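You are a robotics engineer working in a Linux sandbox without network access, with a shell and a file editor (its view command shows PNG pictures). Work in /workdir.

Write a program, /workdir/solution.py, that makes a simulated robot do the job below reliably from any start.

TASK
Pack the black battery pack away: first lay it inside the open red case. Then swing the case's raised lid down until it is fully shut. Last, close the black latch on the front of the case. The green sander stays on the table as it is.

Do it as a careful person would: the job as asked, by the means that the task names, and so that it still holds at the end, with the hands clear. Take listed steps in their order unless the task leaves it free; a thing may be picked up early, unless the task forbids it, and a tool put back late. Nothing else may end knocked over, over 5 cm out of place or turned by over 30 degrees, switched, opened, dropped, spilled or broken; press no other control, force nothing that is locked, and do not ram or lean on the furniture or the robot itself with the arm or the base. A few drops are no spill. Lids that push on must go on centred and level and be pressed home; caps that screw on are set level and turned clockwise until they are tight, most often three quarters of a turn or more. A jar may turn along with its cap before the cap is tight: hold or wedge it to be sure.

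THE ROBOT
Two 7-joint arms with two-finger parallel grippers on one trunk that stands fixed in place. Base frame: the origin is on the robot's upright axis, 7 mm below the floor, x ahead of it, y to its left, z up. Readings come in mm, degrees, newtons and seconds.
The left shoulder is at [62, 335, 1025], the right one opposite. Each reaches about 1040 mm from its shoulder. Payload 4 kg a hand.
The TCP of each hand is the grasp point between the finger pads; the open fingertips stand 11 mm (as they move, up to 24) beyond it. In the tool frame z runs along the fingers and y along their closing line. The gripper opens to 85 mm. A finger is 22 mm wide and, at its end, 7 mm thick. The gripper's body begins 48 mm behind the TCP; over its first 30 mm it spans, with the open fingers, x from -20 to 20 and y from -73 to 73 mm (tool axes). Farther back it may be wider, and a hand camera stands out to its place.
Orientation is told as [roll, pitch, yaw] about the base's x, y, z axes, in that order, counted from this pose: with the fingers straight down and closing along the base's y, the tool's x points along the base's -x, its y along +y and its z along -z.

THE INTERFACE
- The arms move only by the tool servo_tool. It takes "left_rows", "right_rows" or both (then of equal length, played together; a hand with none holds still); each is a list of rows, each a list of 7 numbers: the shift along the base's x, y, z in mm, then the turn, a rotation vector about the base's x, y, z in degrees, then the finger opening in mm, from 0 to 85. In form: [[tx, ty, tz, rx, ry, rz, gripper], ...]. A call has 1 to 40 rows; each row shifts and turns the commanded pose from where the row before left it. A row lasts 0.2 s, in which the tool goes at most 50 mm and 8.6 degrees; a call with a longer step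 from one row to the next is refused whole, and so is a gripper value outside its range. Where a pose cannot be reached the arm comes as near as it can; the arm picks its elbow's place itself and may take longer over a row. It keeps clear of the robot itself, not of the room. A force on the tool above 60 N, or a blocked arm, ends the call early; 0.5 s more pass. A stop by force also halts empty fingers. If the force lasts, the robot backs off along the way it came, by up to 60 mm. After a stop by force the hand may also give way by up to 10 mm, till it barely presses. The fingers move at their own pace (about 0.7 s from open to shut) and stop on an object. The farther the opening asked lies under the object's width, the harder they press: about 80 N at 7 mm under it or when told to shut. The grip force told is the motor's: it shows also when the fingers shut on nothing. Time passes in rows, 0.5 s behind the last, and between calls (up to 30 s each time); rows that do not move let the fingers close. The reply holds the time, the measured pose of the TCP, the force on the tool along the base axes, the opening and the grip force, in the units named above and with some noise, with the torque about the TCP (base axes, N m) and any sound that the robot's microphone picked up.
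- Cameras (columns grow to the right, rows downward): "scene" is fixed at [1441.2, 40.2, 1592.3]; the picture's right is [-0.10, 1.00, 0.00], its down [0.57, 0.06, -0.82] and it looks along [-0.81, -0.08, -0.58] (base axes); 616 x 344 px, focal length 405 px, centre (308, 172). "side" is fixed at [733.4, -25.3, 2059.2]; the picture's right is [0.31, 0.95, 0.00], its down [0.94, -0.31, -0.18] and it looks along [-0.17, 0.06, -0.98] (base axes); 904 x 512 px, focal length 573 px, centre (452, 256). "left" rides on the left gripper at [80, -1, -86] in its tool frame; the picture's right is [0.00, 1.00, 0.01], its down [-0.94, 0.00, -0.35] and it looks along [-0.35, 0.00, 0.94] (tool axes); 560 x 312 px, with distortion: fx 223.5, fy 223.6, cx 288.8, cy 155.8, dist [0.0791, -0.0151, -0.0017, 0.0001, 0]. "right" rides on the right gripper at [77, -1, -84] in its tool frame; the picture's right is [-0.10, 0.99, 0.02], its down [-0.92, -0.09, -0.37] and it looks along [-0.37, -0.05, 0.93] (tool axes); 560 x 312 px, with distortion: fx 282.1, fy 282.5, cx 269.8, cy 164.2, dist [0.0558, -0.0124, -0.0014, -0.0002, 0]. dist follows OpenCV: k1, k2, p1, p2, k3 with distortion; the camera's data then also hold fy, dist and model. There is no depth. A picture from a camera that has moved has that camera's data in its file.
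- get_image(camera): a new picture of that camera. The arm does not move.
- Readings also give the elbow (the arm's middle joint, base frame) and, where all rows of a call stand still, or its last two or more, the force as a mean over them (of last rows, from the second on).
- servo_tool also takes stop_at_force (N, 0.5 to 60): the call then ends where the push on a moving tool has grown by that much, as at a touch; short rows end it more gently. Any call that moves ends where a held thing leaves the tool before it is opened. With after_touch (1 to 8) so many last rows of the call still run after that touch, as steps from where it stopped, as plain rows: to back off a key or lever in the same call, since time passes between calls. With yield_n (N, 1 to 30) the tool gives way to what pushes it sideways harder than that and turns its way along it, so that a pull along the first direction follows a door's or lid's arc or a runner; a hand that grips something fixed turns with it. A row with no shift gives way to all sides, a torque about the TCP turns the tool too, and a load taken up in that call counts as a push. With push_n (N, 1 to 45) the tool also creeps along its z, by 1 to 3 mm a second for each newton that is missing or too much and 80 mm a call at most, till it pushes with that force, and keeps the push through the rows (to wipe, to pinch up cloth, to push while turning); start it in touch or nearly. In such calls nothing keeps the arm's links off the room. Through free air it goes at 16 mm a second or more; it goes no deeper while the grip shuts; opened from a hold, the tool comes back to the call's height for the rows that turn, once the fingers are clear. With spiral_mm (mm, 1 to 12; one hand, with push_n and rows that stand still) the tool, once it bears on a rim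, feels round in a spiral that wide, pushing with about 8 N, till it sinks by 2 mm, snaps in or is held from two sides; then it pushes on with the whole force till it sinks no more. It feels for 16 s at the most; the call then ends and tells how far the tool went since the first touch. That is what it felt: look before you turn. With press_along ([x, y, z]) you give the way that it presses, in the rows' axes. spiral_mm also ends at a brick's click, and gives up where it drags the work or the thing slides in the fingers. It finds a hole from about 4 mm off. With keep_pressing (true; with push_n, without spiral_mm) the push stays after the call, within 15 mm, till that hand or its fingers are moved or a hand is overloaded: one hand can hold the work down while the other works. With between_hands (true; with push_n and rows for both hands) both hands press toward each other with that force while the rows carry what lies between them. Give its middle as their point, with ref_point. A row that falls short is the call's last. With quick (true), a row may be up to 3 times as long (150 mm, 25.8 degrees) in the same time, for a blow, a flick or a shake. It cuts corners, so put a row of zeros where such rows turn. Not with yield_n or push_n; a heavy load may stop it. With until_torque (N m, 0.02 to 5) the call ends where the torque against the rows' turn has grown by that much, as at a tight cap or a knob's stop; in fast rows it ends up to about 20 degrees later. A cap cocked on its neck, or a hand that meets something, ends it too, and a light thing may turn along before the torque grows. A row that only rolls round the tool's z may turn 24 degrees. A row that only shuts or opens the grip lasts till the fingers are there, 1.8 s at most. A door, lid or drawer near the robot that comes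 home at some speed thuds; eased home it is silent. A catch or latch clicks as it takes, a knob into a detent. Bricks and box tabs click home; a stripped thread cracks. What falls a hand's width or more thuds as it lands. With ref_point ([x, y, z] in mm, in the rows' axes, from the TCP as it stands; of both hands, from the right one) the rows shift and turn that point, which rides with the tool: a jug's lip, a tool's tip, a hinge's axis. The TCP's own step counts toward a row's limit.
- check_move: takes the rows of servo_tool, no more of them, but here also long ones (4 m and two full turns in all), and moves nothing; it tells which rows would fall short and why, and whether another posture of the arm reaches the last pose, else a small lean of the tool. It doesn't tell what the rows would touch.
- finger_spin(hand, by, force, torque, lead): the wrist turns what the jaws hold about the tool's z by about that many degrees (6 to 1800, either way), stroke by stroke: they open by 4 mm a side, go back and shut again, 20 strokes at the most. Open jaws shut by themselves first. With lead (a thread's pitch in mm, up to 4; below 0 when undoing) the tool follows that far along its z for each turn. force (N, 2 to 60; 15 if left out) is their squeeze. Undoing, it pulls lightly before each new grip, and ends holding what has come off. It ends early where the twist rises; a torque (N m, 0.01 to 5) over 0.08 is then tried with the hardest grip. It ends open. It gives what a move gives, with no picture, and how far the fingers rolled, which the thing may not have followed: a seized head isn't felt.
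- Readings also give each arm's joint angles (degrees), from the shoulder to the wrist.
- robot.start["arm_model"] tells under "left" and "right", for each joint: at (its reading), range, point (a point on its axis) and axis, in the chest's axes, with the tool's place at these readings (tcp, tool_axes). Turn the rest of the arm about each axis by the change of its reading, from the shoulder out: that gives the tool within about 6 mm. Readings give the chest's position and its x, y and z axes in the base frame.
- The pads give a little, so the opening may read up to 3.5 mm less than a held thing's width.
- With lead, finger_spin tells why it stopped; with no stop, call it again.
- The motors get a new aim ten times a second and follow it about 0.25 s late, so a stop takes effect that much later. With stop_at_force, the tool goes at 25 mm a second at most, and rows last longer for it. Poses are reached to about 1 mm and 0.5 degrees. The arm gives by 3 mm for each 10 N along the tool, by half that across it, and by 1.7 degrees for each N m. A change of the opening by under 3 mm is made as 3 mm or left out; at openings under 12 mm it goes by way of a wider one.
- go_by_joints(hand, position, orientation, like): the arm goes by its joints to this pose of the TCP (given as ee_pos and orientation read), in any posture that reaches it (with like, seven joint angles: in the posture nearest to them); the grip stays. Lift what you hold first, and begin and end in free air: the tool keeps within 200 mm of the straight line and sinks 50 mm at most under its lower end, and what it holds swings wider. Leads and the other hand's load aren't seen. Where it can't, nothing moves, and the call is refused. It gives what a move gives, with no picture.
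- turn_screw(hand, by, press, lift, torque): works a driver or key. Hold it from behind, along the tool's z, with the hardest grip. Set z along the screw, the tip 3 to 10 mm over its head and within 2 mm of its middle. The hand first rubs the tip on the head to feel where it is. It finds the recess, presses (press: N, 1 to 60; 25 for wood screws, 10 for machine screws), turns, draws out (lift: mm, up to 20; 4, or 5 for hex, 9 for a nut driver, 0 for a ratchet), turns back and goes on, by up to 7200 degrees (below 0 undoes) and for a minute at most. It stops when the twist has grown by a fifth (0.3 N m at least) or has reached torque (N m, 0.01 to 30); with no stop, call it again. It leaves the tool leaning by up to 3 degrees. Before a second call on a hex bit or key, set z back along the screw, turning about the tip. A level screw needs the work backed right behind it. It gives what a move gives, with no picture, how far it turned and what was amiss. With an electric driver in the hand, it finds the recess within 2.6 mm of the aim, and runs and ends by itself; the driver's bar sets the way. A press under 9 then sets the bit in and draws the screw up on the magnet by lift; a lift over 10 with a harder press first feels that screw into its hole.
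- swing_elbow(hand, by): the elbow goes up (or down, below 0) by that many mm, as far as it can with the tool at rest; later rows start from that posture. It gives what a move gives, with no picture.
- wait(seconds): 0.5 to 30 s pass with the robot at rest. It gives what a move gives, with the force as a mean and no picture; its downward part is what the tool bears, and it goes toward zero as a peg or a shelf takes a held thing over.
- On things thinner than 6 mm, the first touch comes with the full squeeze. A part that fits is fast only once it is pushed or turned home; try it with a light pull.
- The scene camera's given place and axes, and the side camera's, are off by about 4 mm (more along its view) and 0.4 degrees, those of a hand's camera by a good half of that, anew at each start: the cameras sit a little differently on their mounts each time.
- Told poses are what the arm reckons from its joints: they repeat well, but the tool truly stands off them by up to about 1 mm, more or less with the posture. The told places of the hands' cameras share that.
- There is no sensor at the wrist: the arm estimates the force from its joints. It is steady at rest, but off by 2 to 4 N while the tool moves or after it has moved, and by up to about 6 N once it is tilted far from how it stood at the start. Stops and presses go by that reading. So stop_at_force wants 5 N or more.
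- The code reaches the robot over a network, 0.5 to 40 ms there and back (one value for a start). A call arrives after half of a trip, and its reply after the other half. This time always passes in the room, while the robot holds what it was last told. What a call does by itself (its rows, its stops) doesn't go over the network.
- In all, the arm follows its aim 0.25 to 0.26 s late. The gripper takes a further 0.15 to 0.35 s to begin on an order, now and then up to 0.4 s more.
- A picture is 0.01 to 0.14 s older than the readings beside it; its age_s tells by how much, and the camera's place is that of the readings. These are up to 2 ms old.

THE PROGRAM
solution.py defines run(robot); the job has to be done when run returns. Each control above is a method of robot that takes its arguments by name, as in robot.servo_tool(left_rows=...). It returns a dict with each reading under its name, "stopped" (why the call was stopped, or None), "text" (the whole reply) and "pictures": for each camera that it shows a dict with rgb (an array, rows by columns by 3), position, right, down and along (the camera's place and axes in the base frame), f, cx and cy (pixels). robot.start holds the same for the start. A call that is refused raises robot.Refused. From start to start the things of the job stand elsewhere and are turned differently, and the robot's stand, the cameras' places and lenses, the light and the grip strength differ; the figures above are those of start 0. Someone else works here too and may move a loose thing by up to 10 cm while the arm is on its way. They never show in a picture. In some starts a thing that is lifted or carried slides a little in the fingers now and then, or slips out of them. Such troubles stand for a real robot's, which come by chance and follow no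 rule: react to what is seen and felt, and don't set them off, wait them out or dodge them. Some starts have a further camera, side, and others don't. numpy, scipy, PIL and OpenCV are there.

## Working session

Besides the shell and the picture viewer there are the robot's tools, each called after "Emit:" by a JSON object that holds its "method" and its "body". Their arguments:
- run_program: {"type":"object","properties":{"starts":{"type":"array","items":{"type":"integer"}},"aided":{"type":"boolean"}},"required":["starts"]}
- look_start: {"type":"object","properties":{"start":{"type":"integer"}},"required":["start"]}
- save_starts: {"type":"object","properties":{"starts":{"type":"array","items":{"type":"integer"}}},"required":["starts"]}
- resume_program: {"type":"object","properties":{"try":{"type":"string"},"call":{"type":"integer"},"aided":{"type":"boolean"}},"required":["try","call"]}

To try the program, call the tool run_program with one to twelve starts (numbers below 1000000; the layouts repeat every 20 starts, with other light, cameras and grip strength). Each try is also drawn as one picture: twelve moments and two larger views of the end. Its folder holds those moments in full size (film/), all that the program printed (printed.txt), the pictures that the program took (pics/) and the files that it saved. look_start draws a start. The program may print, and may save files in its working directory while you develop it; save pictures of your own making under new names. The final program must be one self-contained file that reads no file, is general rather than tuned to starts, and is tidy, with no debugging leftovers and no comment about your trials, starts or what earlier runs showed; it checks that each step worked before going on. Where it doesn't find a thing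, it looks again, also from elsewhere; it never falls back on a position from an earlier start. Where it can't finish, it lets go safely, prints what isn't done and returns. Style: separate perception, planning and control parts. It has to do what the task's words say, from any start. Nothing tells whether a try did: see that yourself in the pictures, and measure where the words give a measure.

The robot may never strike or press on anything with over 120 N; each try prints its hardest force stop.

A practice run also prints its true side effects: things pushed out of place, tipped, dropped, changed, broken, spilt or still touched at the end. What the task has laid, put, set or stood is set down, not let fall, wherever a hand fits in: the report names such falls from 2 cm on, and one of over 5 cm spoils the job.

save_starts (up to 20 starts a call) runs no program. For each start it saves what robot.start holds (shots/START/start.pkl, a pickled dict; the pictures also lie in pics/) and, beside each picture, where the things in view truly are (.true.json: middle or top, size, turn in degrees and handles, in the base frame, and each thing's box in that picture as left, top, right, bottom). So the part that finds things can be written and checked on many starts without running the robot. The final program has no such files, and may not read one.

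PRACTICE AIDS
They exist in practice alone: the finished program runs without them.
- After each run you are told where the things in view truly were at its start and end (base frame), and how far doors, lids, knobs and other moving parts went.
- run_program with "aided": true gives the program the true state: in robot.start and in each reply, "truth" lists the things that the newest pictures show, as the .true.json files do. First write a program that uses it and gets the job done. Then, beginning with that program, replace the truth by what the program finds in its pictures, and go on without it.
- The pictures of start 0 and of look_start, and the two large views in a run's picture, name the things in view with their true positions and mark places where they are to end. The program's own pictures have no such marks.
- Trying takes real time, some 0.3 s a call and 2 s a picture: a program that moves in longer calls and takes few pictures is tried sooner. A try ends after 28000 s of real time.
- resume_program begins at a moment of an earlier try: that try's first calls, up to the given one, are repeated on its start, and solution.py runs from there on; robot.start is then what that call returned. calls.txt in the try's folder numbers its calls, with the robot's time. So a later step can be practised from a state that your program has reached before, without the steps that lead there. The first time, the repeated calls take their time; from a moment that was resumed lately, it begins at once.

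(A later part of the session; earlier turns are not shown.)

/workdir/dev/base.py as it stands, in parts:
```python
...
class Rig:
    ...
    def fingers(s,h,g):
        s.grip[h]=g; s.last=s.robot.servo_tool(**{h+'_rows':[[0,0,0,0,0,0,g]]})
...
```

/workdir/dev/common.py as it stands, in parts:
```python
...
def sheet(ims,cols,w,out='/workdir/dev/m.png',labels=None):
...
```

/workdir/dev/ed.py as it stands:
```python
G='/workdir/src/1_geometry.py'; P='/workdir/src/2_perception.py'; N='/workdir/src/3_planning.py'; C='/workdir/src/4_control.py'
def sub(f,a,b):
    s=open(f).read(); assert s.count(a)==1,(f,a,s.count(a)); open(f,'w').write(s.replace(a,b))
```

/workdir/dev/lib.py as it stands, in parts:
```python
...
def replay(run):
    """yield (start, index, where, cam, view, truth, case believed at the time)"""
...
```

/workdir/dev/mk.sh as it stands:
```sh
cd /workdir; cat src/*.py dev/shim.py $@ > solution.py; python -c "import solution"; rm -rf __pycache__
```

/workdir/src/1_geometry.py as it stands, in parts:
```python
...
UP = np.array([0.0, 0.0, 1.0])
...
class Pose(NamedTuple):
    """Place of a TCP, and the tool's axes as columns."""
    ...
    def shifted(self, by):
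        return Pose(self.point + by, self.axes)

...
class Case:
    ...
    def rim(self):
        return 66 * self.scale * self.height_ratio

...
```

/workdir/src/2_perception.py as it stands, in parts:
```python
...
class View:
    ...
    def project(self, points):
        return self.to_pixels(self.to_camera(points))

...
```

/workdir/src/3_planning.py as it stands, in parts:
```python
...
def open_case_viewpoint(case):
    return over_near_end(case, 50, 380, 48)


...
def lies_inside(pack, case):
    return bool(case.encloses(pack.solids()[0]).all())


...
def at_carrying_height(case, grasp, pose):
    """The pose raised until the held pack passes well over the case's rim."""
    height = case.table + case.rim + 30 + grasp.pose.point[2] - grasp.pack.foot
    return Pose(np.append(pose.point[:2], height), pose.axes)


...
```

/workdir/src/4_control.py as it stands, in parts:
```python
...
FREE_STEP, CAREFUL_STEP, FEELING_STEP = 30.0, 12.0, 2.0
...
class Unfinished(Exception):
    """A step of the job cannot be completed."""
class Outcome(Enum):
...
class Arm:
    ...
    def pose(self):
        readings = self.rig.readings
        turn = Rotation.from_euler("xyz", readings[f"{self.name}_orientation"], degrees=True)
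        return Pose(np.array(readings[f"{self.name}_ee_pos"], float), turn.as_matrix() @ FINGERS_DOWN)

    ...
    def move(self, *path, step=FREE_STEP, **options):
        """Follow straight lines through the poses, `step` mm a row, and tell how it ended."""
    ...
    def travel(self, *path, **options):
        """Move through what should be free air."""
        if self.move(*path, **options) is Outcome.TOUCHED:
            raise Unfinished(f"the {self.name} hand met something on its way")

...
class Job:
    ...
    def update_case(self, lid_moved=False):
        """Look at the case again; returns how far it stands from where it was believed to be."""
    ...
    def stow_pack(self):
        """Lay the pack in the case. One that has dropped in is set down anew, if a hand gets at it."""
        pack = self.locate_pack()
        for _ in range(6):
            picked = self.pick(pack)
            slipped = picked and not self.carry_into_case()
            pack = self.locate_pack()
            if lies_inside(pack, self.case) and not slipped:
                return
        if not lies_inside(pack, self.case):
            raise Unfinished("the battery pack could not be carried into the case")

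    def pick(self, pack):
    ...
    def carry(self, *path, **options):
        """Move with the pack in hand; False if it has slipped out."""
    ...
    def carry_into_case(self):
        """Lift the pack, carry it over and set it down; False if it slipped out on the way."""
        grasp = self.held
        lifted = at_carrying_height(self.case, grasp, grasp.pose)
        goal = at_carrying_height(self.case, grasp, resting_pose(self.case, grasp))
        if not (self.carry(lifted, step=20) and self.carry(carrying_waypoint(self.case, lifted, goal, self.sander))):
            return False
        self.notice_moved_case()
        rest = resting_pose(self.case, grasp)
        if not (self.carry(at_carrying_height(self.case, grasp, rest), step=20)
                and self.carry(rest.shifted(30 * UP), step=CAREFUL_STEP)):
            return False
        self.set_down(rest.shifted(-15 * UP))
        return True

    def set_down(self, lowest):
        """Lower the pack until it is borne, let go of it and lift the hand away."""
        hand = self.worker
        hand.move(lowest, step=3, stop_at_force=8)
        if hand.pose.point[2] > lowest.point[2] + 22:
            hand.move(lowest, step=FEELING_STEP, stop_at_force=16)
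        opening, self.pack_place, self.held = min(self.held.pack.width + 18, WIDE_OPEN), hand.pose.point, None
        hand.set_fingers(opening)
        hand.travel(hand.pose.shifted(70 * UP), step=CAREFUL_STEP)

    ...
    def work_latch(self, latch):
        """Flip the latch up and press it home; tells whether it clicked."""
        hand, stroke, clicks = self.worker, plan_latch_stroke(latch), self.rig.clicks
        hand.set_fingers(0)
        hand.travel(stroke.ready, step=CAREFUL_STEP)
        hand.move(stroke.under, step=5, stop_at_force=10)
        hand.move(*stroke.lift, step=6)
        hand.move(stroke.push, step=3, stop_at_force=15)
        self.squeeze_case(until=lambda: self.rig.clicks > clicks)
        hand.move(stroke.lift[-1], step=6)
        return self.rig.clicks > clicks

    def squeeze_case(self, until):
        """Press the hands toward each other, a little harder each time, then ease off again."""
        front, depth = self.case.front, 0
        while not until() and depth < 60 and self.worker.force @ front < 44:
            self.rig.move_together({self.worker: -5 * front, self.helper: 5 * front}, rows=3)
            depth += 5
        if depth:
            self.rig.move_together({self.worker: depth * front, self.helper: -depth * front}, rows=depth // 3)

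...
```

Emit:
{"method": "run_program", "body": {"starts": [100,121,142,163,184,205,226,247,268,289]}}

```text
start 100: the program ran to its end; ended at 144 s after 88 calls; force stops 0; side effects: block was pushed out of place; red case was pushed out of place; red case hangs over the edge; picture: runs/014_start100/film.png
truly, at the start (base frame, mm): battery pack middle [374.0, -107.0, 812.0], turned 79.0 degrees; red router bit case top [866.0, -11.0, 793.0], turned 168.0 degrees; router bit case lid middle [822.0, -225.0, 988.0], turned to 105.0 degrees (shut 0.0, open 105.0); router bit case latch middle [783.0, 181.0, 836.0], turned to 80.0 degrees (shut 0.0, open 80.0)
truly, at the end (base frame, mm): battery pack middle [791.0, 48.0, 812.0], turned 150.0 degrees; red router bit case top [1064.0, 18.0, 793.0], turned 145.0 degrees; router bit case lid middle [1064.0, 19.0, 891.0], turned to -0.0 degrees (shut 0.0, open 105.0); router bit case latch middle [1064.0, 227.0, 836.0], turned to 80.0 degrees (shut 0.0, open 80.0); timber batten middle [993.0, -290.0, 797.0], turned 161.0 degrees; timber stud middle [1052.0, -378.0, 839.0], turned -12.0 degrees; router bit case middle [1078.0, 38.0, 821.0], turned 145.0 degrees; plywood sheet middle [1147.0, -329.0, 784.0], turned -102.0 degrees; detail sander pad middle [656.0, 73.0, 831.0], turned to 0.9 degrees (shut 0.0, open 360.0); folding table middle [1232.0, -332.0, 394.0], turned -100.0 degrees; detail sander switch middle [583.0, 26.0, 855.0], turned to -0.0 degrees (shut 0.0, open 36.0)
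truly, parts that move: router bit case lid turns from 0 (shut) to 105 (open) degrees: 105 at the start, -0 to 105 on the way, -0 at the end; router bit case latch turns from 0 (shut) to 80 (open) degrees: 80 at the start, 80 to 80 on the way, 80 at the end; detail sander switch turns from 0 (shut) to 36 (open) degrees: -0 at the start, -0 to -0 on the way, -0 at the end; detail sander pad turns from 0 (shut) to 360 (open) degrees: 0 at the start, 0 to 0.9 on the way, 0.9 at the end
Stopped: the back of the case is out of reach. Not done: close the latch.

start 121: the program ran to its end; ended at 113 s after 59 calls; force stops 0; side effects: none; picture: runs/014_start121/film.png
truly, at the start (base frame, mm): battery pack middle [352.0, -104.0, 724.0], turned -149.0 degrees; red router bit case top [802.0, 24.0, 707.0], turned 175.0 degrees; router bit case lid middle [785.0, -170.0, 881.0], turned to 105.0 degrees (shut 0.0, open 105.0); router bit case latch middle [708.0, 187.0, 745.0], turned to 80.0 degrees (shut 0.0, open 80.0); detail sander switch middle [547.0, 38.0, 762.0], turned to -0.0 degrees (shut 0.0, open 36.0); detail sander pad middle [608.0, 85.0, 740.0], turned to 0.0 degrees (shut 0.0, open 360.0); detail sander middle [519.0, 12.0, 729.0], turned -51.0 degrees
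truly, at the end (base frame, mm): battery pack middle [759.0, -33.0, 729.0], turned 159.0 degrees; red router bit case top [802.0, 20.0, 707.0], turned 176.0 degrees; router bit case lid middle [801.0, 20.0, 795.0], turned to -0.0 degrees (shut 0.0, open 105.0); router bit case latch middle [705.0, 164.0, 759.0], turned to 0.0 degrees (shut 0.0, open 80.0); detail sander pad middle [608.0, 85.0, 740.0], turned to -0.0 degrees (shut 0.0, open 360.0); detail sander switch middle [547.0, 38.0, 762.0], turned to -0.0 degrees (shut 0.0, open 36.0); detail sander middle [519.0, 12.0, 729.0], turned -51.0 degrees; router bit case middle [803.0, 42.0, 732.0], turned 176.0 degrees; timber batten middle [940.0, -208.0, 710.0], turned 166.0 degrees; timber stud middle [1005.0, -282.0, 746.0], turned -7.0 degrees
truly, parts that move: router bit case lid turns from 0 (shut) to 105 (open) degrees: 105 at the start, -0 to 105 on the way, -0 at the end; router bit case latch turns from 0 (shut) to 80 (open) degrees: 80 at the start, -0 to 80 on the way, 0 at the end; detail sander switch turns from 0 (shut) to 36 (open) degrees: -0 at the start, -0 to -0 on the way, -0 at the end; detail sander pad turns from 0 (shut) to 360 (open) degrees: 0 at the start, 0 to 0 on the way, -0 at the end
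The battery pack is in the case, the lid is shut and the latch is closed.

start 142: the program ran to its end; ended at 138 s after 78 calls; force stops 0; side effects: none; picture: runs/014_start142/film.png
truly, at the start (base frame, mm): battery pack middle [387.0, -159.0, 800.0], turned 3.0 degrees; red router bit case top [868.0, 29.0, 781.0], turned 173.0 degrees; router bit case lid middle [840.0, -185.0, 975.0], turned to 105.0 degrees (shut 0.0, open 105.0); router bit case latch middle [771.0, 213.0, 824.0], turned to 80.0 degrees (shut 0.0, open 80.0)
truly, at the end (base frame, mm): battery pack middle [806.0, 65.0, 806.0], turned -18.0 degrees; red router bit case top [870.0, 24.0, 781.0], turned 174.0 degrees; router bit case lid middle [870.0, 24.0, 879.0], turned to -0.0 degrees (shut 0.0, open 105.0); router bit case latch middle [769.0, 188.0, 840.0], turned to 0.0 degrees (shut 0.0, open 80.0); detail sander pad middle [637.0, 84.0, 819.0], turned to 0.0 degrees (shut 0.0, open 360.0); detail sander switch middle [571.0, 28.0, 843.0], turned to -0.0 degrees (shut 0.0, open 36.0); detail sander middle [540.0, -1.0, 806.0], turned -49.0 degrees; router bit case middle [873.0, 49.0, 809.0], turned 174.0 degrees; timber batten middle [1016.0, -228.0, 785.0], turned 168.0 degrees
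truly, parts that move: router bit case lid turns from 0 (shut) to 105 (open) degrees: 105 at the start, -0 to 105 on the way, -0 at the end; router bit case latch turns from 0 (shut) to 80 (open) degrees: 80 at the start, -0 to 80 on the way, 0 at the end; detail sander pad turns from 0 (shut) to 360 (open) degrees: 0 at the start, 0 to 0 on the way, 0 at the end; detail sander switch turns from 0 (shut) to 36 (open) degrees: -0 at the start, -0 to -0 on the way, -0 at the end
The battery pack is in the case, the lid is shut and the latch is closed.

start 163: the program ran to its end; ended at 156 s after 91 calls; force stops 0; side effects: none; picture: runs/014_start163/film.png
truly, at the start (base frame, mm): battery pack middle [412.0, -126.0, 814.0], turned 175.0 degrees; red router bit case top [867.0, 66.0, 795.0], turned 177.0 degrees; router bit case lid middle [854.0, -156.0, 994.0], turned to 105.0 degrees (shut 0.0, open 105.0); router bit case latch middle [754.0, 249.0, 839.0], turned to 80.0 degrees (shut 0.0, open 80.0)
truly, at the end (base frame, mm): battery pack middle [787.0, 100.0, 821.0], turned 163.0 degrees; red router bit case top [870.0, 62.0, 795.0], turned 178.0 degrees; router bit case lid middle [869.0, 62.0, 895.0], turned to -0.0 degrees (shut 0.0, open 105.0); router bit case latch middle [753.0, 223.0, 855.0], turned to 0.0 degrees (shut 0.0, open 80.0); detail sander pad middle [640.0, 120.0, 833.0], turned to 0.0 degrees (shut 0.0, open 360.0); detail sander switch middle [571.0, 63.0, 859.0], turned to -0.0 degrees (shut 0.0, open 36.0); detail sander middle [540.0, 33.0, 821.0], turned -49.0 degrees; router bit case middle [870.0, 87.0, 824.0], turned 178.0 degrees; timber batten middle [1028.0, -204.0, 799.0], turned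 168.0 degrees
truly, parts that move: router bit case lid turns from 0 (shut) to 105 (open) degrees: 105 at the start, -0 to 105 on the way, -0 at the end; router bit case latch turns from 0 (shut) to 80 (open) degrees: 80 at the start, -0 to 80 on the way, 0 at the end; detail sander switch turns from 0 (shut) to 36 (open) degrees: -0 at the start, -0 to -0 on the way, -0 at the end; detail sander pad turns from 0 (shut) to 360 (open) degrees: 0 at the start, 0 to 0 on the way, 0 at the end
The battery pack is in the case, the lid is shut and the latch is closed.

start 184: the program ran to its end; ended at 113 s after 59 calls; force stops 0; side effects: none; picture: runs/014_start184/film.png
truly, at the start (base frame, mm): battery pack middle [392.0, -40.0, 743.0], turned 103.0 degrees; red router bit case top [830.0, 79.0, 725.0], turned 169.0 degrees; router bit case lid middle [791.0, -120.0, 906.0], turned to 105.0 degrees (shut 0.0, open 105.0); router bit case latch middle [751.0, 257.0, 765.0], turned to 80.0 degrees (shut 0.0, open 80.0)
truly, at the end (base frame, mm): battery pack middle [756.0, 123.0, 749.0], turned 164.0 degrees; red router bit case top [830.0, 75.0, 725.0], turned 170.0 degrees; router bit case lid middle [829.0, 76.0, 817.0], turned to -0.0 degrees (shut 0.0, open 105.0); router bit case latch middle [745.0, 235.0, 780.0], turned to 0.0 degrees (shut 0.0, open 80.0); detail sander switch middle [565.0, 86.0, 783.0], turned to -0.0 degrees (shut 0.0, open 36.0); detail sander pad middle [626.0, 139.0, 760.0], turned to 0.0 degrees (shut 0.0, open 360.0); detail sander middle [537.0, 58.0, 749.0], turned -48.0 degrees; router bit case middle [834.0, 98.0, 752.0], turned 170.0 degrees; timber batten middle [987.0, -146.0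, 729.0], turned 170.0 degrees
truly, parts that move: router bit case lid turns from 0 (shut) to 105 (open) degrees: 105 at the start, -0 to 105 on the way, -0 at the end; router bit case latch turns from 0 (shut) to 80 (open) degrees: 80 at the start, 0 to 80 on the way, 0 at the end; detail sander pad turns from 0 (shut) to 360 (open) degrees: 0 at the start, 0 to 0 on the way, 0 at the end; detail sander switch turns from 0 (shut) to 36 (open) degrees: -0 at the start, -0 to -0 on the way, -0 at the end
The battery pack is in the case, the lid is shut and the latch is closed.

start 205: the program ran to its end; ended at 120 s after 63 calls; force stops 0; side effects: none; picture: runs/014_start205/film.png
truly, at the start (base frame, mm): battery pack middle [382.0, -100.0, 819.0], turned -99.0 degrees; red router bit case top [884.0, -38.0, 800.0], turned 166.0 degrees; router bit case lid middle [831.0, -253.0, 997.0], turned to 105.0 degrees (shut 0.0, open 105.0); router bit case latch middle [807.0, 161.0, 843.0], turned to 80.0 degrees (shut 0.0, open 80.0)
truly, at the end (base frame, mm): battery pack middle [804.0, 17.0, 825.0], turned -22.0 degrees; red router bit case top [887.0, -40.0, 800.0], turned 167.0 degrees; router bit case lid middle [886.0, -40.0, 899.0], turned to -0.0 degrees (shut 0.0, open 105.0); router bit case latch middle [802.0, 138.0, 859.0], turned to -0.0 degrees (shut 0.0, open 80.0); detail sander pad middle [668.0, 39.0, 838.0], turned to 0.0 degrees (shut 0.0, open 360.0); detail sander switch middle [592.0, -8.0, 863.0], turned to -0.0 degrees (shut 0.0, open 36.0); detail sander middle [557.0, -33.0, 825.0], turned -57.0 degrees; router bit case middle [892.0, -16.0, 828.0], turned 167.0 degrees; timber batten middle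 [1006.0, -333.0, 804.0], turned 160.0 degrees
truly, parts that move: router bit case lid turns from 0 (shut) to 105 (open) degrees: 105 at the start, -0 to 105 on the way, -0 at the end; router bit case latch turns from 0 (shut) to 80 (open) degrees: 80 at the start, -0 to 80 on the way, -0 at the end; detail sander switch turns from 0 (shut) to 36 (open) degrees: -0 at the start, -0 to -0 on the way, -0 at the end; detail sander pad turns from 0 (shut) to 360 (open) degrees: 0 at the start, 0 to 0 on the way, 0 at the end
The battery pack is in the case, the lid is shut and the latch is closed.

start 226: the program ran to its end; ended at 135 s after 75 calls; force stops 0; side effects: none; picture: runs/014_start226/film.png
truly, at the start (base frame, mm): battery pack middle [397.0, -113.0, 817.0], turned 6.0 degrees; red router bit case top [868.0, 95.0, 798.0], turned 180.0 degrees; router bit case lid middle [867.0, -126.0, 996.0], turned to 105.0 degrees (shut 0.0, open 105.0); router bit case latch middle [746.0, 270.0, 842.0], turned to 80.0 degrees (shut 0.0, open 80.0)
truly, at the end (base frame, mm): battery pack middle [784.0, 125.0, 824.0], turned -15.0 degrees; red router bit case top [870.0, 91.0, 798.0], turned -179.0 degrees; router bit case lid middle [870.0, 91.0, 898.0], turned to -0.0 degrees (shut 0.0, open 105.0); router bit case latch middle [747.0, 244.0, 858.0], turned to 0.0 degrees (shut 0.0, open 80.0); detail sander pad middle [640.0, 136.0, 836.0], turned to -0.0 degrees (shut 0.0, open 360.0); detail sander switch middle [575.0, 76.0, 862.0], turned to -0.0 degrees (shut 0.0, open 36.0); detail sander middle [545.0, 44.0, 824.0], turned -46.0 degrees; router bit case middle [870.0, 116.0, 827.0], turned -179.0 degrees;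 timber batten middle [1042.0, -165.0, 802.0], turned 171.0 degrees
truly, parts that move: router bit case lid turns from 0 (shut) to 105 (open) degrees: 105 at the start, -0 to 105 on the way, -0 at the end; router bit case latch turns from 0 (shut) to 80 (open) degrees: 80 at the start, -0 to 80 on the way, 0 at the end; detail sander switch turns from 0 (shut) to 36 (open) degrees: -0 at the start, -0 to -0 on the way, -0 at the end; detail sander pad turns from 0 (shut) to 360 (open) degrees: 0 at the start, 0 to 0 on the way, -0 at the end
The battery pack is in the case, the lid is shut and the latch is closed.

start 247: the program ran to its end; ended at 118 s after 62 calls; force stops 0; side effects: none; picture: runs/014_start247/film.png
truly, at the start (base frame, mm): battery pack middle [430.0, -126.0, 745.0], turned 174.0 degrees; red router bit case top [827.0, -14.0, 728.0], turned 170.0 degrees; router bit case lid middle [791.0, -215.0, 910.0], turned to 105.0 degrees (shut 0.0, open 105.0); router bit case latch middle [745.0, 164.0, 768.0], turned to 80.0 degrees (shut 0.0, open 80.0)
truly, at the end (base frame, mm): battery pack middle [758.0, 26.0, 751.0], turned 157.0 degrees; red router bit case top [830.0, -18.0, 728.0], turned 171.0 degrees; router bit case lid middle [829.0, -17.0, 819.0], turned to -0.0 degrees (shut 0.0, open 105.0); router bit case latch middle [742.0, 142.0, 783.0], turned to 0.0 degrees (shut 0.0, open 80.0); detail sander pad middle [632.0, 68.0, 763.0], turned to -2.7 degrees (shut 0.0, open 360.0); detail sander switch middle [563.0, 24.0, 786.0], turned to -0.0 degrees (shut 0.0, open 36.0); detail sander middle [531.0, 0.0, 751.0], turned -56.0 degrees; router bit case middle [833.0, 5.0, 754.0], turned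 171.0 degrees; timber batten middle [949.0, -270.0, 731.0], turned 161.0 degrees; timber stud middle [1007.0, -350.0, 771.0], turned -12.0 degrees
truly, parts that move: router bit case lid turns from 0 (shut) to 105 (open) degrees: 105 at the start, -0 to 105 on the way, -0 at the end; router bit case latch turns from 0 (shut) to 80 (open) degrees: 80 at the start, -0 to 80 on the way, 0 at the end; detail sander switch turns from 0 (shut) to 36 (open) degrees: -0 at the start, -0 to -0 on the way, -0 at the end; detail sander pad turns from 0 (shut) to 360 (open) degrees: -2.7 at the start, -2.7 to -2.7 on the way, -2.7 at the end
The battery pack is in the case, the lid is shut and the latch is closed.

start 268: the program ran to its end; ended at 113 s after 60 calls; force stops 0; side effects: none; picture: runs/014_start268/film.png
truly, at the start (base frame, mm): battery pack middle [333.0, -171.0, 802.0], turned 92.0 degrees; red router bit case top [824.0, -56.0, 784.0], turned 167.0 degrees; router bit case lid middle [774.0, -267.0, 977.0], turned to 105.0 degrees (shut 0.0, open 105.0); router bit case latch middle [747.0, 137.0, 826.0], turned to 80.0 degrees (shut 0.0, open 80.0); detail sander switch middle [537.0, -40.0, 845.0], turned to -0.0 degrees (shut 0.0, open 36.0)
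truly, at the end (base frame, mm): battery pack middle [752.0, -5.0, 808.0], turned 155.0 degrees; red router bit case top [826.0, -58.0, 784.0], turned 168.0 degrees; router bit case lid middle [825.0, -58.0, 881.0], turned to -0.0 degrees (shut 0.0, open 105.0); router bit case latch middle [742.0, 116.0, 842.0], turned to 0.0 degrees (shut 0.0, open 80.0); detail sander switch middle [537.0, -40.0, 845.0], turned to -0.0 degrees (shut 0.0, open 36.0); detail sander pad middle [609.0, 8.0, 821.0], turned to 0.0 degrees (shut 0.0, open 360.0); detail sander middle [504.0, -66.0, 808.0], turned -55.0 degrees; router bit case middle [831.0, -34.0, 812.0], turned 168.0 degrees; timber batten middle [952.0, -344.0, 788.0], turned 162.0 degrees
truly, parts that move: router bit case lid turns from 0 (shut) to 105 (open) degrees: 105 at the start, -0 to 105 on the way, -0 at the end; router bit case latch turns from 0 (shut) to 80 (open) degrees: 80 at the start, -0 to 80 on the way, 0 at the end; detail sander switch turns from 0 (shut) to 36 (open) degrees: -0 at the start, -0 to -0 on the way, -0 at the end; detail sander pad turns from 0 (shut) to 360 (open) degrees: 0 at the start, 0 to 0 on the way, 0 at the end
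The battery pack is in the case, the lid is shut and the latch is closed.

start 289: the program ran to its end; ended at 135 s after 74 calls; force stops 0; side effects: none; picture: runs/014_start289/film.png
truly, at the start (base frame, mm): battery pack middle [404.0, -101.0, 747.0], turned -78.0 degrees; red router bit case top [826.0, 33.0, 729.0], turned 168.0 degrees; router bit case lid middle [784.0, -163.0, 908.0], turned to 105.0 degrees (shut 0.0, open 105.0); router bit case latch middle [751.0, 210.0, 769.0], turned to 80.0 degrees (shut 0.0, open 80.0)
truly, at the end (base frame, mm): battery pack middle [750.0, 81.0, 752.0], turned -20.0 degrees; red router bit case top [828.0, 31.0, 729.0], turned 168.0 degrees; router bit case lid middle [828.0, 31.0, 819.0], turned to -0.0 degrees (shut 0.0, open 105.0); router bit case latch middle [749.0, 190.0, 783.0], turned to 0.0 degrees (shut 0.0, open 80.0); detail sander switch middle [563.0, 33.0, 786.0], turned to -0.0 degrees (shut 0.0, open 36.0); detail sander middle [536.0, 5.0, 752.0], turned -47.0 degrees; detail sander pad middle [622.0, 86.0, 764.0], turned to -0.0 degrees (shut 0.0, open 360.0); router bit case middle [833.0, 53.0, 755.0], turned 168.0 degrees; timber batten middle [982.0, -189.0, 733.0], turned 171.0 degrees
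truly, parts that move: router bit case lid turns from 0 (shut) to 105 (open) degrees: 105 at the start, -0 to 105 on the way, -0 at the end; router bit case latch turns from 0 (shut) to 80 (open) degrees: 80 at the start, -0 to 80 on the way, 0 at the end; detail sander pad turns from 0 (shut) to 360 (open) degrees: 0 at the start, 0 to 0 on the way, -0 at the end; detail sander switch turns from 0 (shut) to 36 (open) degrees: -0 at the start, -0 to -0 on the way, -0 at the end
The battery pack is in the case, the lid is shut and the latch is closed.
```

```bash
cd /workdir; python dev/dig.py 014 | cut -c1-700; grep -v '^  pic\|check' runs/014_start100/log.txt | sed -n '5,75p' | sed 's/  */ /g' | cut -c1-170
```

```text
014_start100 L h [-101 off 0 ov 39/67] down-0 down0 L TRACK_CASE NONE swing_lid:stop swing_l:thud measure_lid:OUT measure_lid:OUT lid0.6 locate_latch:OUT locate_latch:OUT lid0.6 latch(-128.5,19.7) work_latch:OUT work_latch:OUT work_latch:OUT work_latch:OUT work_latch:OUT work_latch:OUT work_latch:OUT work_latch:OUT work_latch:OUT locate_latch:OUT locate_latch:OUT lid0.2 latch(62.6,15.4) brace:OUT brace:OUT brace:OUT brace:OUT brace:OUT brace:OUT brace:OUT stop_bracing:OUT stop_bracing:OUT squeeze 13 3N
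014_start121 L h [31 off 0 ov 38/62] down30 L swing_lid:stop swing_l:thud lid0.7 lid0.4 latch(-105.7,79.1) work_latch:F14 squeeze:click lid0.4 latch(-106.3,-4.0) lid0.3 squeeze 3 21N
014_start142 L h [4 off 0 ov 39/67 STOP@48] h [4 off 24 ov 39/67 STOP@48] h [4 off -28 ov 39/67] down30 L swing_lid:stop swing_l:thud lid0.2 lid0.2 latch(-120.5,57.8) work_latch:F10 squeeze:click lid0.2 latch(-118.9,-4.6) lid0.1 squeeze 6 28N
014_start163 L h [-5 off 0 ov 40/67 STOP@51] h [-5 off -25 ov 40/67 STOP@59] h [-5 off 26 ov 40/67] carry:LOST L h [-7 off 0 ov 40/67] down22 down4 L swing_lid:stop swing_l:thud lid0.0 lid0.2 latch(-122.1,78.5) squeeze:click lid0.2 latch(-122.0,-5.3) lid0.0 squeeze 5 23N
014_start184 L h [-78 off 12 ov 31/63] down30 L swing_lid:stop lid0.7 lid-0.2 latch(-112.4,78.8) squeeze:click lid-0.2 latch(-112.0,-1.1) lid0.2 squeeze 3 9N
014_start205 L h [-98 off 21 ov 38/68] down32 L swing_l:thud lid-0.0 lid0.0 latch(-123.6,58.7) squeeze:click lid-0.0 latch(-122.3,-2.9) lid-0.3 squeeze 7 26N
014_start226 L h [6 off 0 ov 39/67] carry:LOST L h [9 off 0 ov 39/67] down30 L swing_lid:stop swing_l:thud lid0.1 lid0.0 latch(-121.3,80.3) squeeze:click lid-0.0 latch(-122.2,-4.5) lid-0.2 squeeze 6 25N
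014_start247 L h [-6 off 0 ov 36/62] down31 L swing_lid:stop swing_l:thud lid0.4 lid0.4 latch(-111.8,81.1) work_latch:F10 squeeze:click lid0.4 latch(-111.7,-4.1) lid0.2 squeeze 6 30N
014_start268 L h [-89 off 0 ov 38/66] down30 L swing_lid:stop swing_l:thud lid0.4 lid-0.0 latch(-120.3,57.2) squeeze:click lid0.1 latch(-118.6,-4.7) lid0.2 squeeze 4 17N
014_start289 L h [-78 off 27 ov 35/58] carry:LOST L h [-78 off 27 ov 35/62] down27 L swing_lid:stop swing_l:thud lid0.6 lid0.4 latch(-110.8,56.0) squeeze:click lid0.4 latch(-109.2,-5.9) lid0.5 squeeze 5 19N
survey L 12.9 [ 694.9 77. 1183.3] F [ 1.3 -0.3 2.1] gap 85.3 J [ 13 20 -13 76 9 37 -6] 
 * refine_case Case[868.1 -10. 783.2 -11.6 104.5 99.9 99.4 105.4]
 * spot_packs 5 Pack[ 370. -100. 783.2 80. 104.5 58.5 50.2]
locate_pack<stow_pack L 18.4 [425.7 -79.6 999.8] F [ 0.3 -0.7 -0.2] gap 85.3 J [ 38 26 -18 85 14 56 -20] 
 * spot_packs 7 Pack[ 378. -104. 783.2 80. 104.5 58.5 50.2]
 * find_pack_near Pack[ 373. -107.4 783. 79.7 104.3 52.8 48.8]
 * plan_grasp Grasp [ 373. -107.4 815.4] az -100 off 0 overlap 39 open 62
hover_over<pick L 21.0 [ 372.8 -107.6 926.1] F [-0.5 -1.6 0.7] gap 85.3 J [ 13 37 -46 96 10 39 44] 
hover_over<pick L 22.4 [ 373. -107.4 887.3] F [-0.4 -1. -0.2] gap 85.3 J [ 15 40 -44 99 12 34 43] 
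 * spot_packs 5 Pack[ 378. -104. 783.2 80. 104.5 58.5 50.2]
 * find_pack_near Pack[ 373.5 -107.3 783.1 79.2 103.8 58.3 50. ]
 * plan_grasp Grasp [ 373.5 -107.3 816.1] az -101 off 0 overlap 39 open 67
go_astride<pick L 23.9 [ 373.9 -107.5 886.8] F [-0.6 -1.2 0.2] gap 67.3 J [ 15 40 -44 99 12 34 43] 
go_astride<pick L 28.1 [ 373.2 -107.1 816.1] F [-0.1 -1.5 -0.4] gap 67.3 J [ 18 47 -39 102 16 25 44] 8 
 * shows_pack True
grip<pick L 29.8 [ 373.3 -106.9 817. ] F [ 0.7 -0.3 -0.6] gap 58.7 J [ 18 47 -39 102 16 25 44] 
carry<carry_into_case L 31.3 [ 373.7 -106.9 915.7] F [ 0.3 -2.1 -4.7] gap 58.7 J [ 14 38 -46 97 11 39 44] 
carry<carry_into_case L 33.9 [547.5 -69.4 916.7] F [-2.6 -2. 1.3] gap 59.8 J [ 47 35 5 88 11 34 -29] 
 * track_case Case[867.3 -16.3 783.5 -11.7 104.6 99.9 99.4 104.9]
carry<carry_into_case L 37.5 [792.3 44.5 911.4] F [-5.7 1.5 -0.8] gap 59.0 J [20 56 -5 45 4 54 -2] 
carry<carry_into_case L 39.0 [794.6 40.9 855.1] F [-5.9 1.9 1.2] gap 59.0 J [20 60 -5 50 4 46 -2] 
set_down<carry_into_case L 40.3 [795.1 41.9 855.4] F [-0.8 -0.7 0.1] gap 59.0 J [19 60 -5 49 4 46 -2] 8 STOP row 4 (left hand): the force on the tool changed by as much 
set_down<carry_into_case L 42.5 [795.2 41.3 855.1] F [-1.8 -0.8 -0.5] gap 58.7 J [19 60 -5 49 4 46 -1] 16 STOP row 8 (left hand): the force on the tool changed by as much
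set_down<carry_into_case L 43.9 [795.2 41.3 855.3] F [-0.2 -1.1 0.9] gap 76.3 J [19 60 -5 49 4 46 -1] 
set_down<carry_into_case L 45.6 [794.7 40.5 925.1] F [-0.5 -0.7 -0.2] gap 76.3 J [20 56 -5 43 4 56 -1] 
locate_pack<stow_pack L 46.9 [745.2 47.8 968.2] F [-0.8 -1.8 1.6] gap 85.3 J [20 43 -4 65 5 42 -4] 
 * spot_packs 7 Pack[802. 40. 789.5 150. 104.5 58.5 50.2]
 * find_pack_near Pack[798.6 39.1 789.1 152.8 101.2 57. 49.3]
swing_lid<shut_lid L 49.5 [ 699.6 75.7 1180.4] F [-0.4 -0.8 1.1] gap 85.3 J [17 20 -6 75 4 36 -2] 
swing_lid<shut_lid L 50.5 [ 699.2 76. 1180.9] F [ 0.2 -1.1 1.3] gap 85.3 J [ 13 21 -12 75 8 36 -5] 
 * track_case None
 * track_case Case[1048.8 -4.6 783.4 -25.7 104.5 99.9 99.4 105.2]
swing_lid<shut_lid L 55.1 [ 696.3 -99.2 1114.5] F [-0.3 0.5 0.8] gap 80.3 J [58 32 29 91 -8 -8 6] 
 * track_case Case[1049.1 -3.9 783.1 -25.8 104.5 99.9 99.4 104.8]
swing_lid<shut_lid L 56.9 [ 748.2 -121.1 1093.6] F [-1.2 0. -0.5] gap 80.3 J [51 40 24 81 -7 -6 4] 
swing_lid<shut_lid L 59.1 [ 782.3 -137.3 1080. ] F [-1.4 -0.8 1.9] gap 80.3 J [48 45 22 73 -7 -4 4] 8 
swing_lid<shut_lid L 63.8 [928.2 146.9 924.7] F [-2.2 -3.2 -1.5] gap 80.6 J [-22 81 -66 54 -1 14 -5] 
swing_lid<shut_lid L 64.8 [924.8 153.7 912.7] F [ 0.3 -2.3 -1.4] gap 80.3 J [-22 82 -65 56 -1 13 -4] 
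swing_lid<shut_lid L 67.3 [924.9 155.7 901.4] F [-2.4 2.5 1.5] gap 81.7 J [-23 83 -66 55 -1 14 -3] 6 STOP row 10 (left hand): the force on the tool changed by as muc 
swing_lid<shut_lid L 70.7 [902.8 164.3 896.3] F [-1.2 -1.6 1.4] gap 80.3 J [-26 83 -67 62 0 10 -2] thud 
swing_lid<shut_lid L 72.0 [879.9 177.4 931.4] F [-0.2 -1.9 -0.7] gap 80.3 J [-30 78 -66 69 -2 9 -4] 
measure_lid<shut_lid L 74.2 [926.8 249.8 988.9] F [-1.5 -2.7 0.7] gap 85.3 J [-15 87 -84 4 11 71 44] OUT-OF-REACH
measure_lid<shut_lid L 74.9 [927.3 250.6 990.8] F [-1.6 -4. 0.2] gap 85.3 J [-14 87 -84 2 12 72 45] OUT-OF-REACH
 * track_case Case[1046.4 -7. 784. -25.2 104.6 99.9 99.4 0.6]
locate_latch<close_latch L 76.0 [927.1 250.8 989.1] F [-1.2 -3.4 0.7] gap 85.3 J [-15 87 -84 4 12 71 45] OUT-OF-REACH
locate_latch<close_latch L 77.2 [927.1 251.4 989.1] F [-1.4 -3. 1.4] gap 85.3 J [-14 87 -86 3 13 71 45] OUT-OF-REACH
 * track_case Case[1045.9 -6.9 784.7 -25.5 104.7 99.9 99.4 0.6]
 * find_latch Latch -128.5 19.7 [996.1 187.2 830.3]
brace<close_latch R 84.9 [ 836.6 -119.9 1147.9] F [-0.6 -0.5 -3.9] gap 85.3 J [ 21 41 21 46 -25 52 17] 
brace<close_latch R 87.0 [ 836.1 -121.6 967.7] F [ 0.6 -1.6 -3.1] gap 0.0 J [ 19 46 10 70 -30 22 28] 
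brace<close_latch R 88.7 [ 838.7 -115.2 897.3] F [-0.4 -0.7 -1.5] gap 0.0 J [ 15 51 3 73 -31 13 33] 
brace<close_latch R 91.2 [846.8 -97.7 897.5] F [-1. 0.1 -2.8] gap 0.0 J [ 19 52 7 69 -30 15 30] 6 
work_latch<close_latch L 93.2 [927.1 250.3 988.4] F [-1.2 -2.7 1.4] gap 0.0 J [-15 87 -86 4 13 71 45] 
work_latch<close_latch L 93.9 [927.2 250.5 985.7] F [-1.9 -2.6 1.2] gap 0.0 J [-16 88 -86 6 12 70 46] OUT-OF-REACH
work_latch<close_latch L 94.6 [927.2 249.9 983.2] F [-2.1 -2.3 1.6] gap 0.0 J [-14 88 -86 1 12 72 47] OUT-OF-REACH
work_latch<close_latch L 95.7 [927.2 250.3 977.8] F [-1.9 -2.4 2.2] gap 0.0 J [-14 88 -86 1 12 72 49] 10 OUT-OF-REACH
work_latch<close_latch L 96.8 [926.9 249.4 976.8] F [-1.7 -2.8 1.2] gap 0.0 J [-15 88 -86 5 12 70 49] OUT-OF-REACH
work_latch<close_latch L 97.5 [926.7 248.5 975.3] F [-1.3 -2.6 1.5] gap 0.0 J [-13 89 -86 1 12 72 51] OUT-OF-REACH
work_latch<close_latch L 98.4 [926.5 247.6 972.8] F [-1. -2.7 0.7] gap 0.0 J [-14 89 -86 1 12 72 52] 15 OUT-OF-REACH
work_latch<close_latch L 99.4 [926.7 246.6 970.3] F [-0.9 -2. 0. ] gap 0.0 J [-15 89 -86 5 12 70 53] 15 OUT-OF-REACH
squeeze_case<work_latch L 100.7 [924.3 242. 971.1] F [-1.4 -2.7 -0.1] gap 0.0 J [-17 89 -86 11 12 66 52] [-0.9 -3.2 -1.8] 
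squeeze_case<work_latch L 101.8 [922.6 237.3 970.4] F [-1. -2.3 0.2] gap 0.0 J [-18 89 -86 14 12 64 52] [-2.5 -3. -0.6] 
squeeze_case<work_latch L 102.9 [920.4 232.3 970.6] F [-0.4 -2.5 0.2] gap 0.0 J [-20 89 -86 18 12 62 51] [-1.9 -4.2 -0.5] 
squeeze_case<work_latch L 104.1 [918.3 228.4 970.7] F [ 0.4 -2.5 -0.1] gap 0.0 J [-20 89 -85 20 12 60 51] [-3. -4.1 -0.9] 
squeeze_case<work_latch L 105.2 [915.7 223.9 970.8] F [ 1.4 -2.4 1.2] gap 0.0 J [-21 88 -85 23 12 58 50] [-7.6 -7.9 0.2] 
squeeze_case<work_latch L 106.3 [913.9 218.9 971.1] F [-0.1 -1.3 1.4] gap 0.0 J [-22 88 -85 25 12 57 50] [-6.7 -5.8 0.1] 
squeeze_case<work_latch L 107.5 [911.5 214.6 970.1] F [ 0. -1.2 1.4] gap 0.0 J [-22 88 -85 27 12 55 50] [-6.1 -7. -1.8] 
squeeze_case<work_latch L 108.6 [909.8 210.2 970.7] F [-0.9 -1.8 2.1] gap 0.0 J [-23 88 -85 29 12 54 49] [-4.3 -5.7 -2. ] 
squeeze_case<work_latch L 109.7 [907.4 206.7 970.2] F [ 0. -2.2 1.9] gap 0.0 J [-23 88 -85 31 12 53 49] [-8.9 -5.3 -2.5] 
squeeze_case<work_latch L 110.9 [905.4 201. 970.6] F [-0.2 -2.4 1.3] gap 0.0 J [-23 88 -84 32 12 52 49] [-7.5 -5.8 -1.4] 
squeeze_case<work_latch L 112.0 [903.9 196.8 970.5] F [ 0. -1.7 1.5] gap 0.0 J [-24 88 -84 34 12 50 48] [-7.4 -5.7 0.3] 
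```

View /workdir/runs/014_start100/film.png

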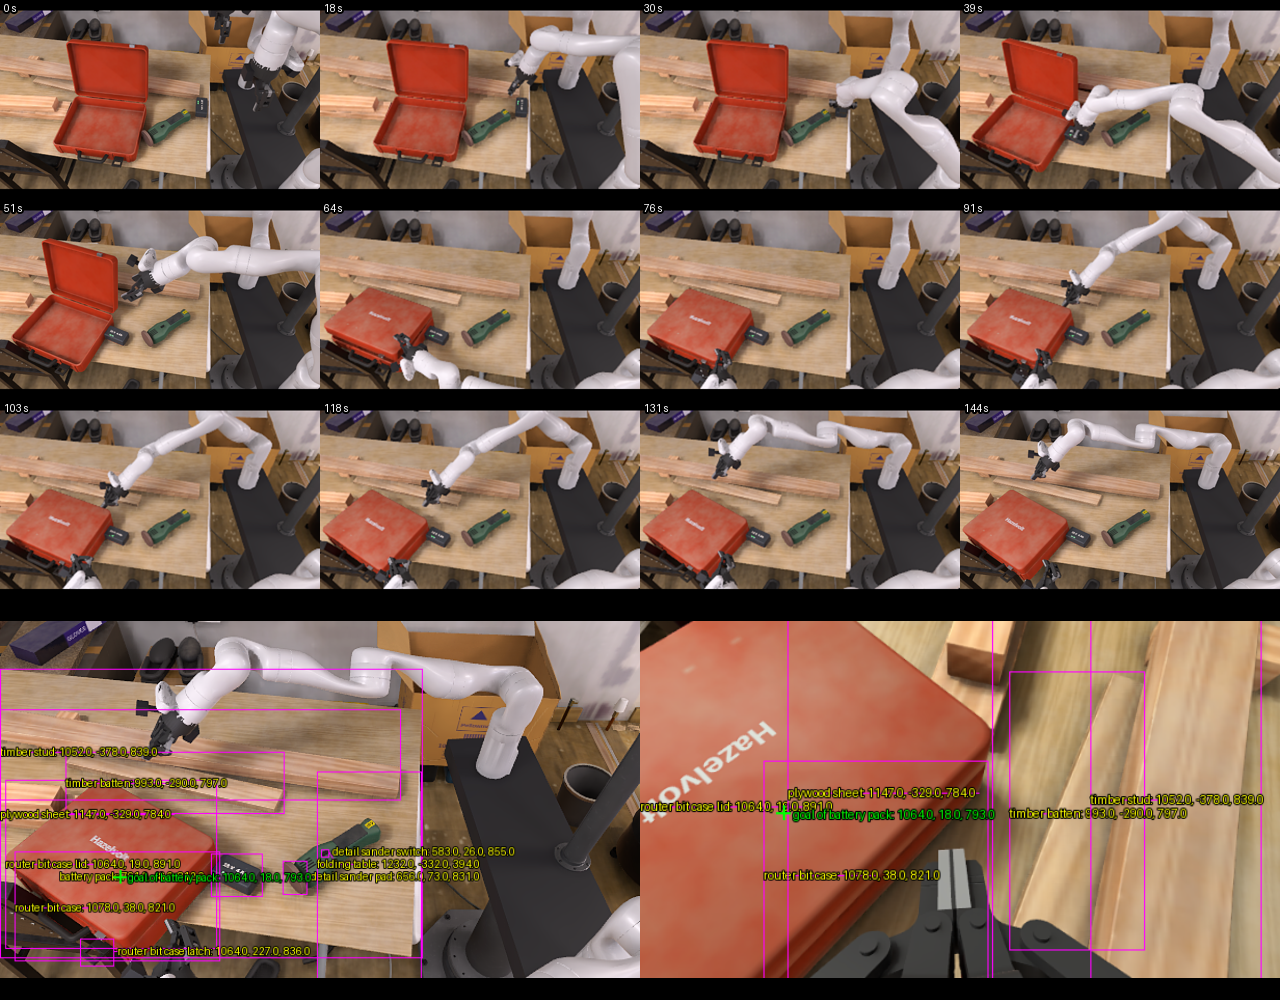

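```bash
cd /workdir/dev; python -c "
from lib import *
ims=[];lab=[]
def crop(v,pt,half):
    x,y=v.project(pt); M=np.array([[280/half,0,280-x*280/half],[0,280/half,156-y*280/half]])
    return (255*(cv2.warpAffine(v.raw,M,(560,312),flags=cv2.INTER_CUBIC)/255)**0.6).astype(np.uint8)
for st,n,w,c,v,th,case in replay('014'):
    if st==100 and w.startswith('notice'):
        ims.append(crop(v,np.array([547,-69,890.]),90));lab.append(f'{st} {n} {c}')
        if c=='scene': sv=v
    if st==100 and c=='left' and (w.startswith('pick') or w.startswith('locate_pack')): ims.append(v.raw);lab.append(f'{st} {n} {w}')
for f,pt in(('02_30s',[373,-107,817.]),('03_39s',[795,41,830.])):
    im=cv2.imread(f'/workdir/runs/014_start100/film/{f}.png')[:,:,::-1]; print(im.shape,sv.raw.shape)
    sv.raw=cv2.resize(im,sv.raw.shape[1::-1]); ims.append(crop(sv,np.array(pt),90)); lab.append(f)
sheet(ims,4,450,labels=lab)
"; grep -h -A3 '^grip' ../runs/01[1-4]*/log.txt | grep -v pic | sed 's/  */ /g; s/<[a-z_]*//; s/J \[[^]]*\]//' | awk '/^grip/{printf "\n"} {printf "%s | ", $0}' | python3 -c "
import sys,re
for l in sys.stdin:
    P=l.split(' | ')
    try:
        o=[]
        for p in P[:3]:
            b=re.findall(r'\[([^\]]*)\]',p); o.append('z%s Fz%s g%s%s'%(b[0].split()[2],b[1].split()[2],p.split('gap ')[1].split()[0],' '+p[p.index('STOP'):][:12] if 'STOP' in p else ''))
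        print(*o,sep=' | ')
    except Exception as e: pass
"
```

```text
(400, 640, 3) (344, 616, 3)
(400, 640, 3) (344, 616, 3)
```

View /workdir/dev/m.png

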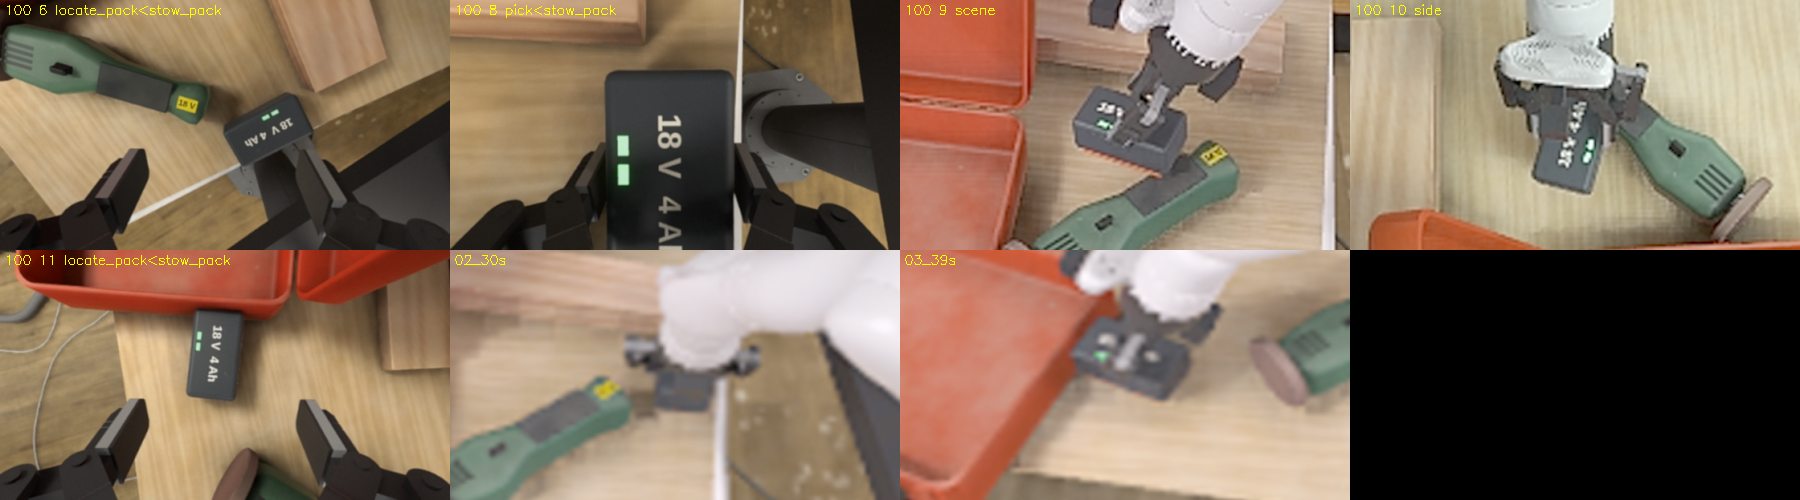

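```bash
cd /workdir/dev; python - <<'E'
from ed import *
sub(N,'''    """The pose raised until the held pack passes well over the case's rim."""
    height = case.table + case.rim + 30 + grasp.pose.point[2] - grasp.pack.foot
    return Pose(np.append(pose.point[:2], height), pose.axes)
''','''    """The pose raised until the pack clears the case's rim, however it slides or swings in the fingers."""
    return Pose(np.append(pose.point[:2], case.table + case.rim + grasp.pack.length + 5), pose.axes)
''')
sub(C,'self.carry(rest.shifted(30 * UP), step=CAREFUL_STEP)','self.carry(rest.shifted(60 * UP), step=20)')
sub(C,'hand.move(lowest, step=3, stop_at_force=8)','hand.move(lowest, step=4, stop_at_force=8)')
sub(C,'''            if lies_inside(pack, self.case) and not slipped:
                return
        if not lies_inside(pack, self.case):
            raise Unfinished("the battery pack could not be carried into the case")
''','''            if not slipped and self.is_stowed(pack):
                return
        if not self.is_stowed(pack):
            raise Unfinished("the battery pack could not be carried into the case")

    def is_stowed(self, pack):
        """Whether the pack lies in the case, also after a fresh look at where the case stands."""
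        if lies_inside(pack, self.case):
            self.worker.travel(open_case_viewpoint(self.case))
            self.update_case()
        return lies_inside(pack, self.case)
''')
sub(C,'''        hand.move(stroke.under, step=5, stop_at_force=10)
''','''        if hand.move(stroke.under, step=5, stop_at_force=10) is Outcome.SHORT:
            raise Unfinished("the latch is out of reach")
''')
sub(C,'''        """Press the hands toward each other, a little harder each time, then ease off again."""
''','''        """Press the hands toward each other for as long as the force builds up, then ease off again."""
''')
sub(C,'while not until() and depth < 60 and self.worker.force @ front < 44:','while not until() and depth - 20 < self.worker.force @ front < 44:')
E
sh mk.sh
```

```text
(no output)
```

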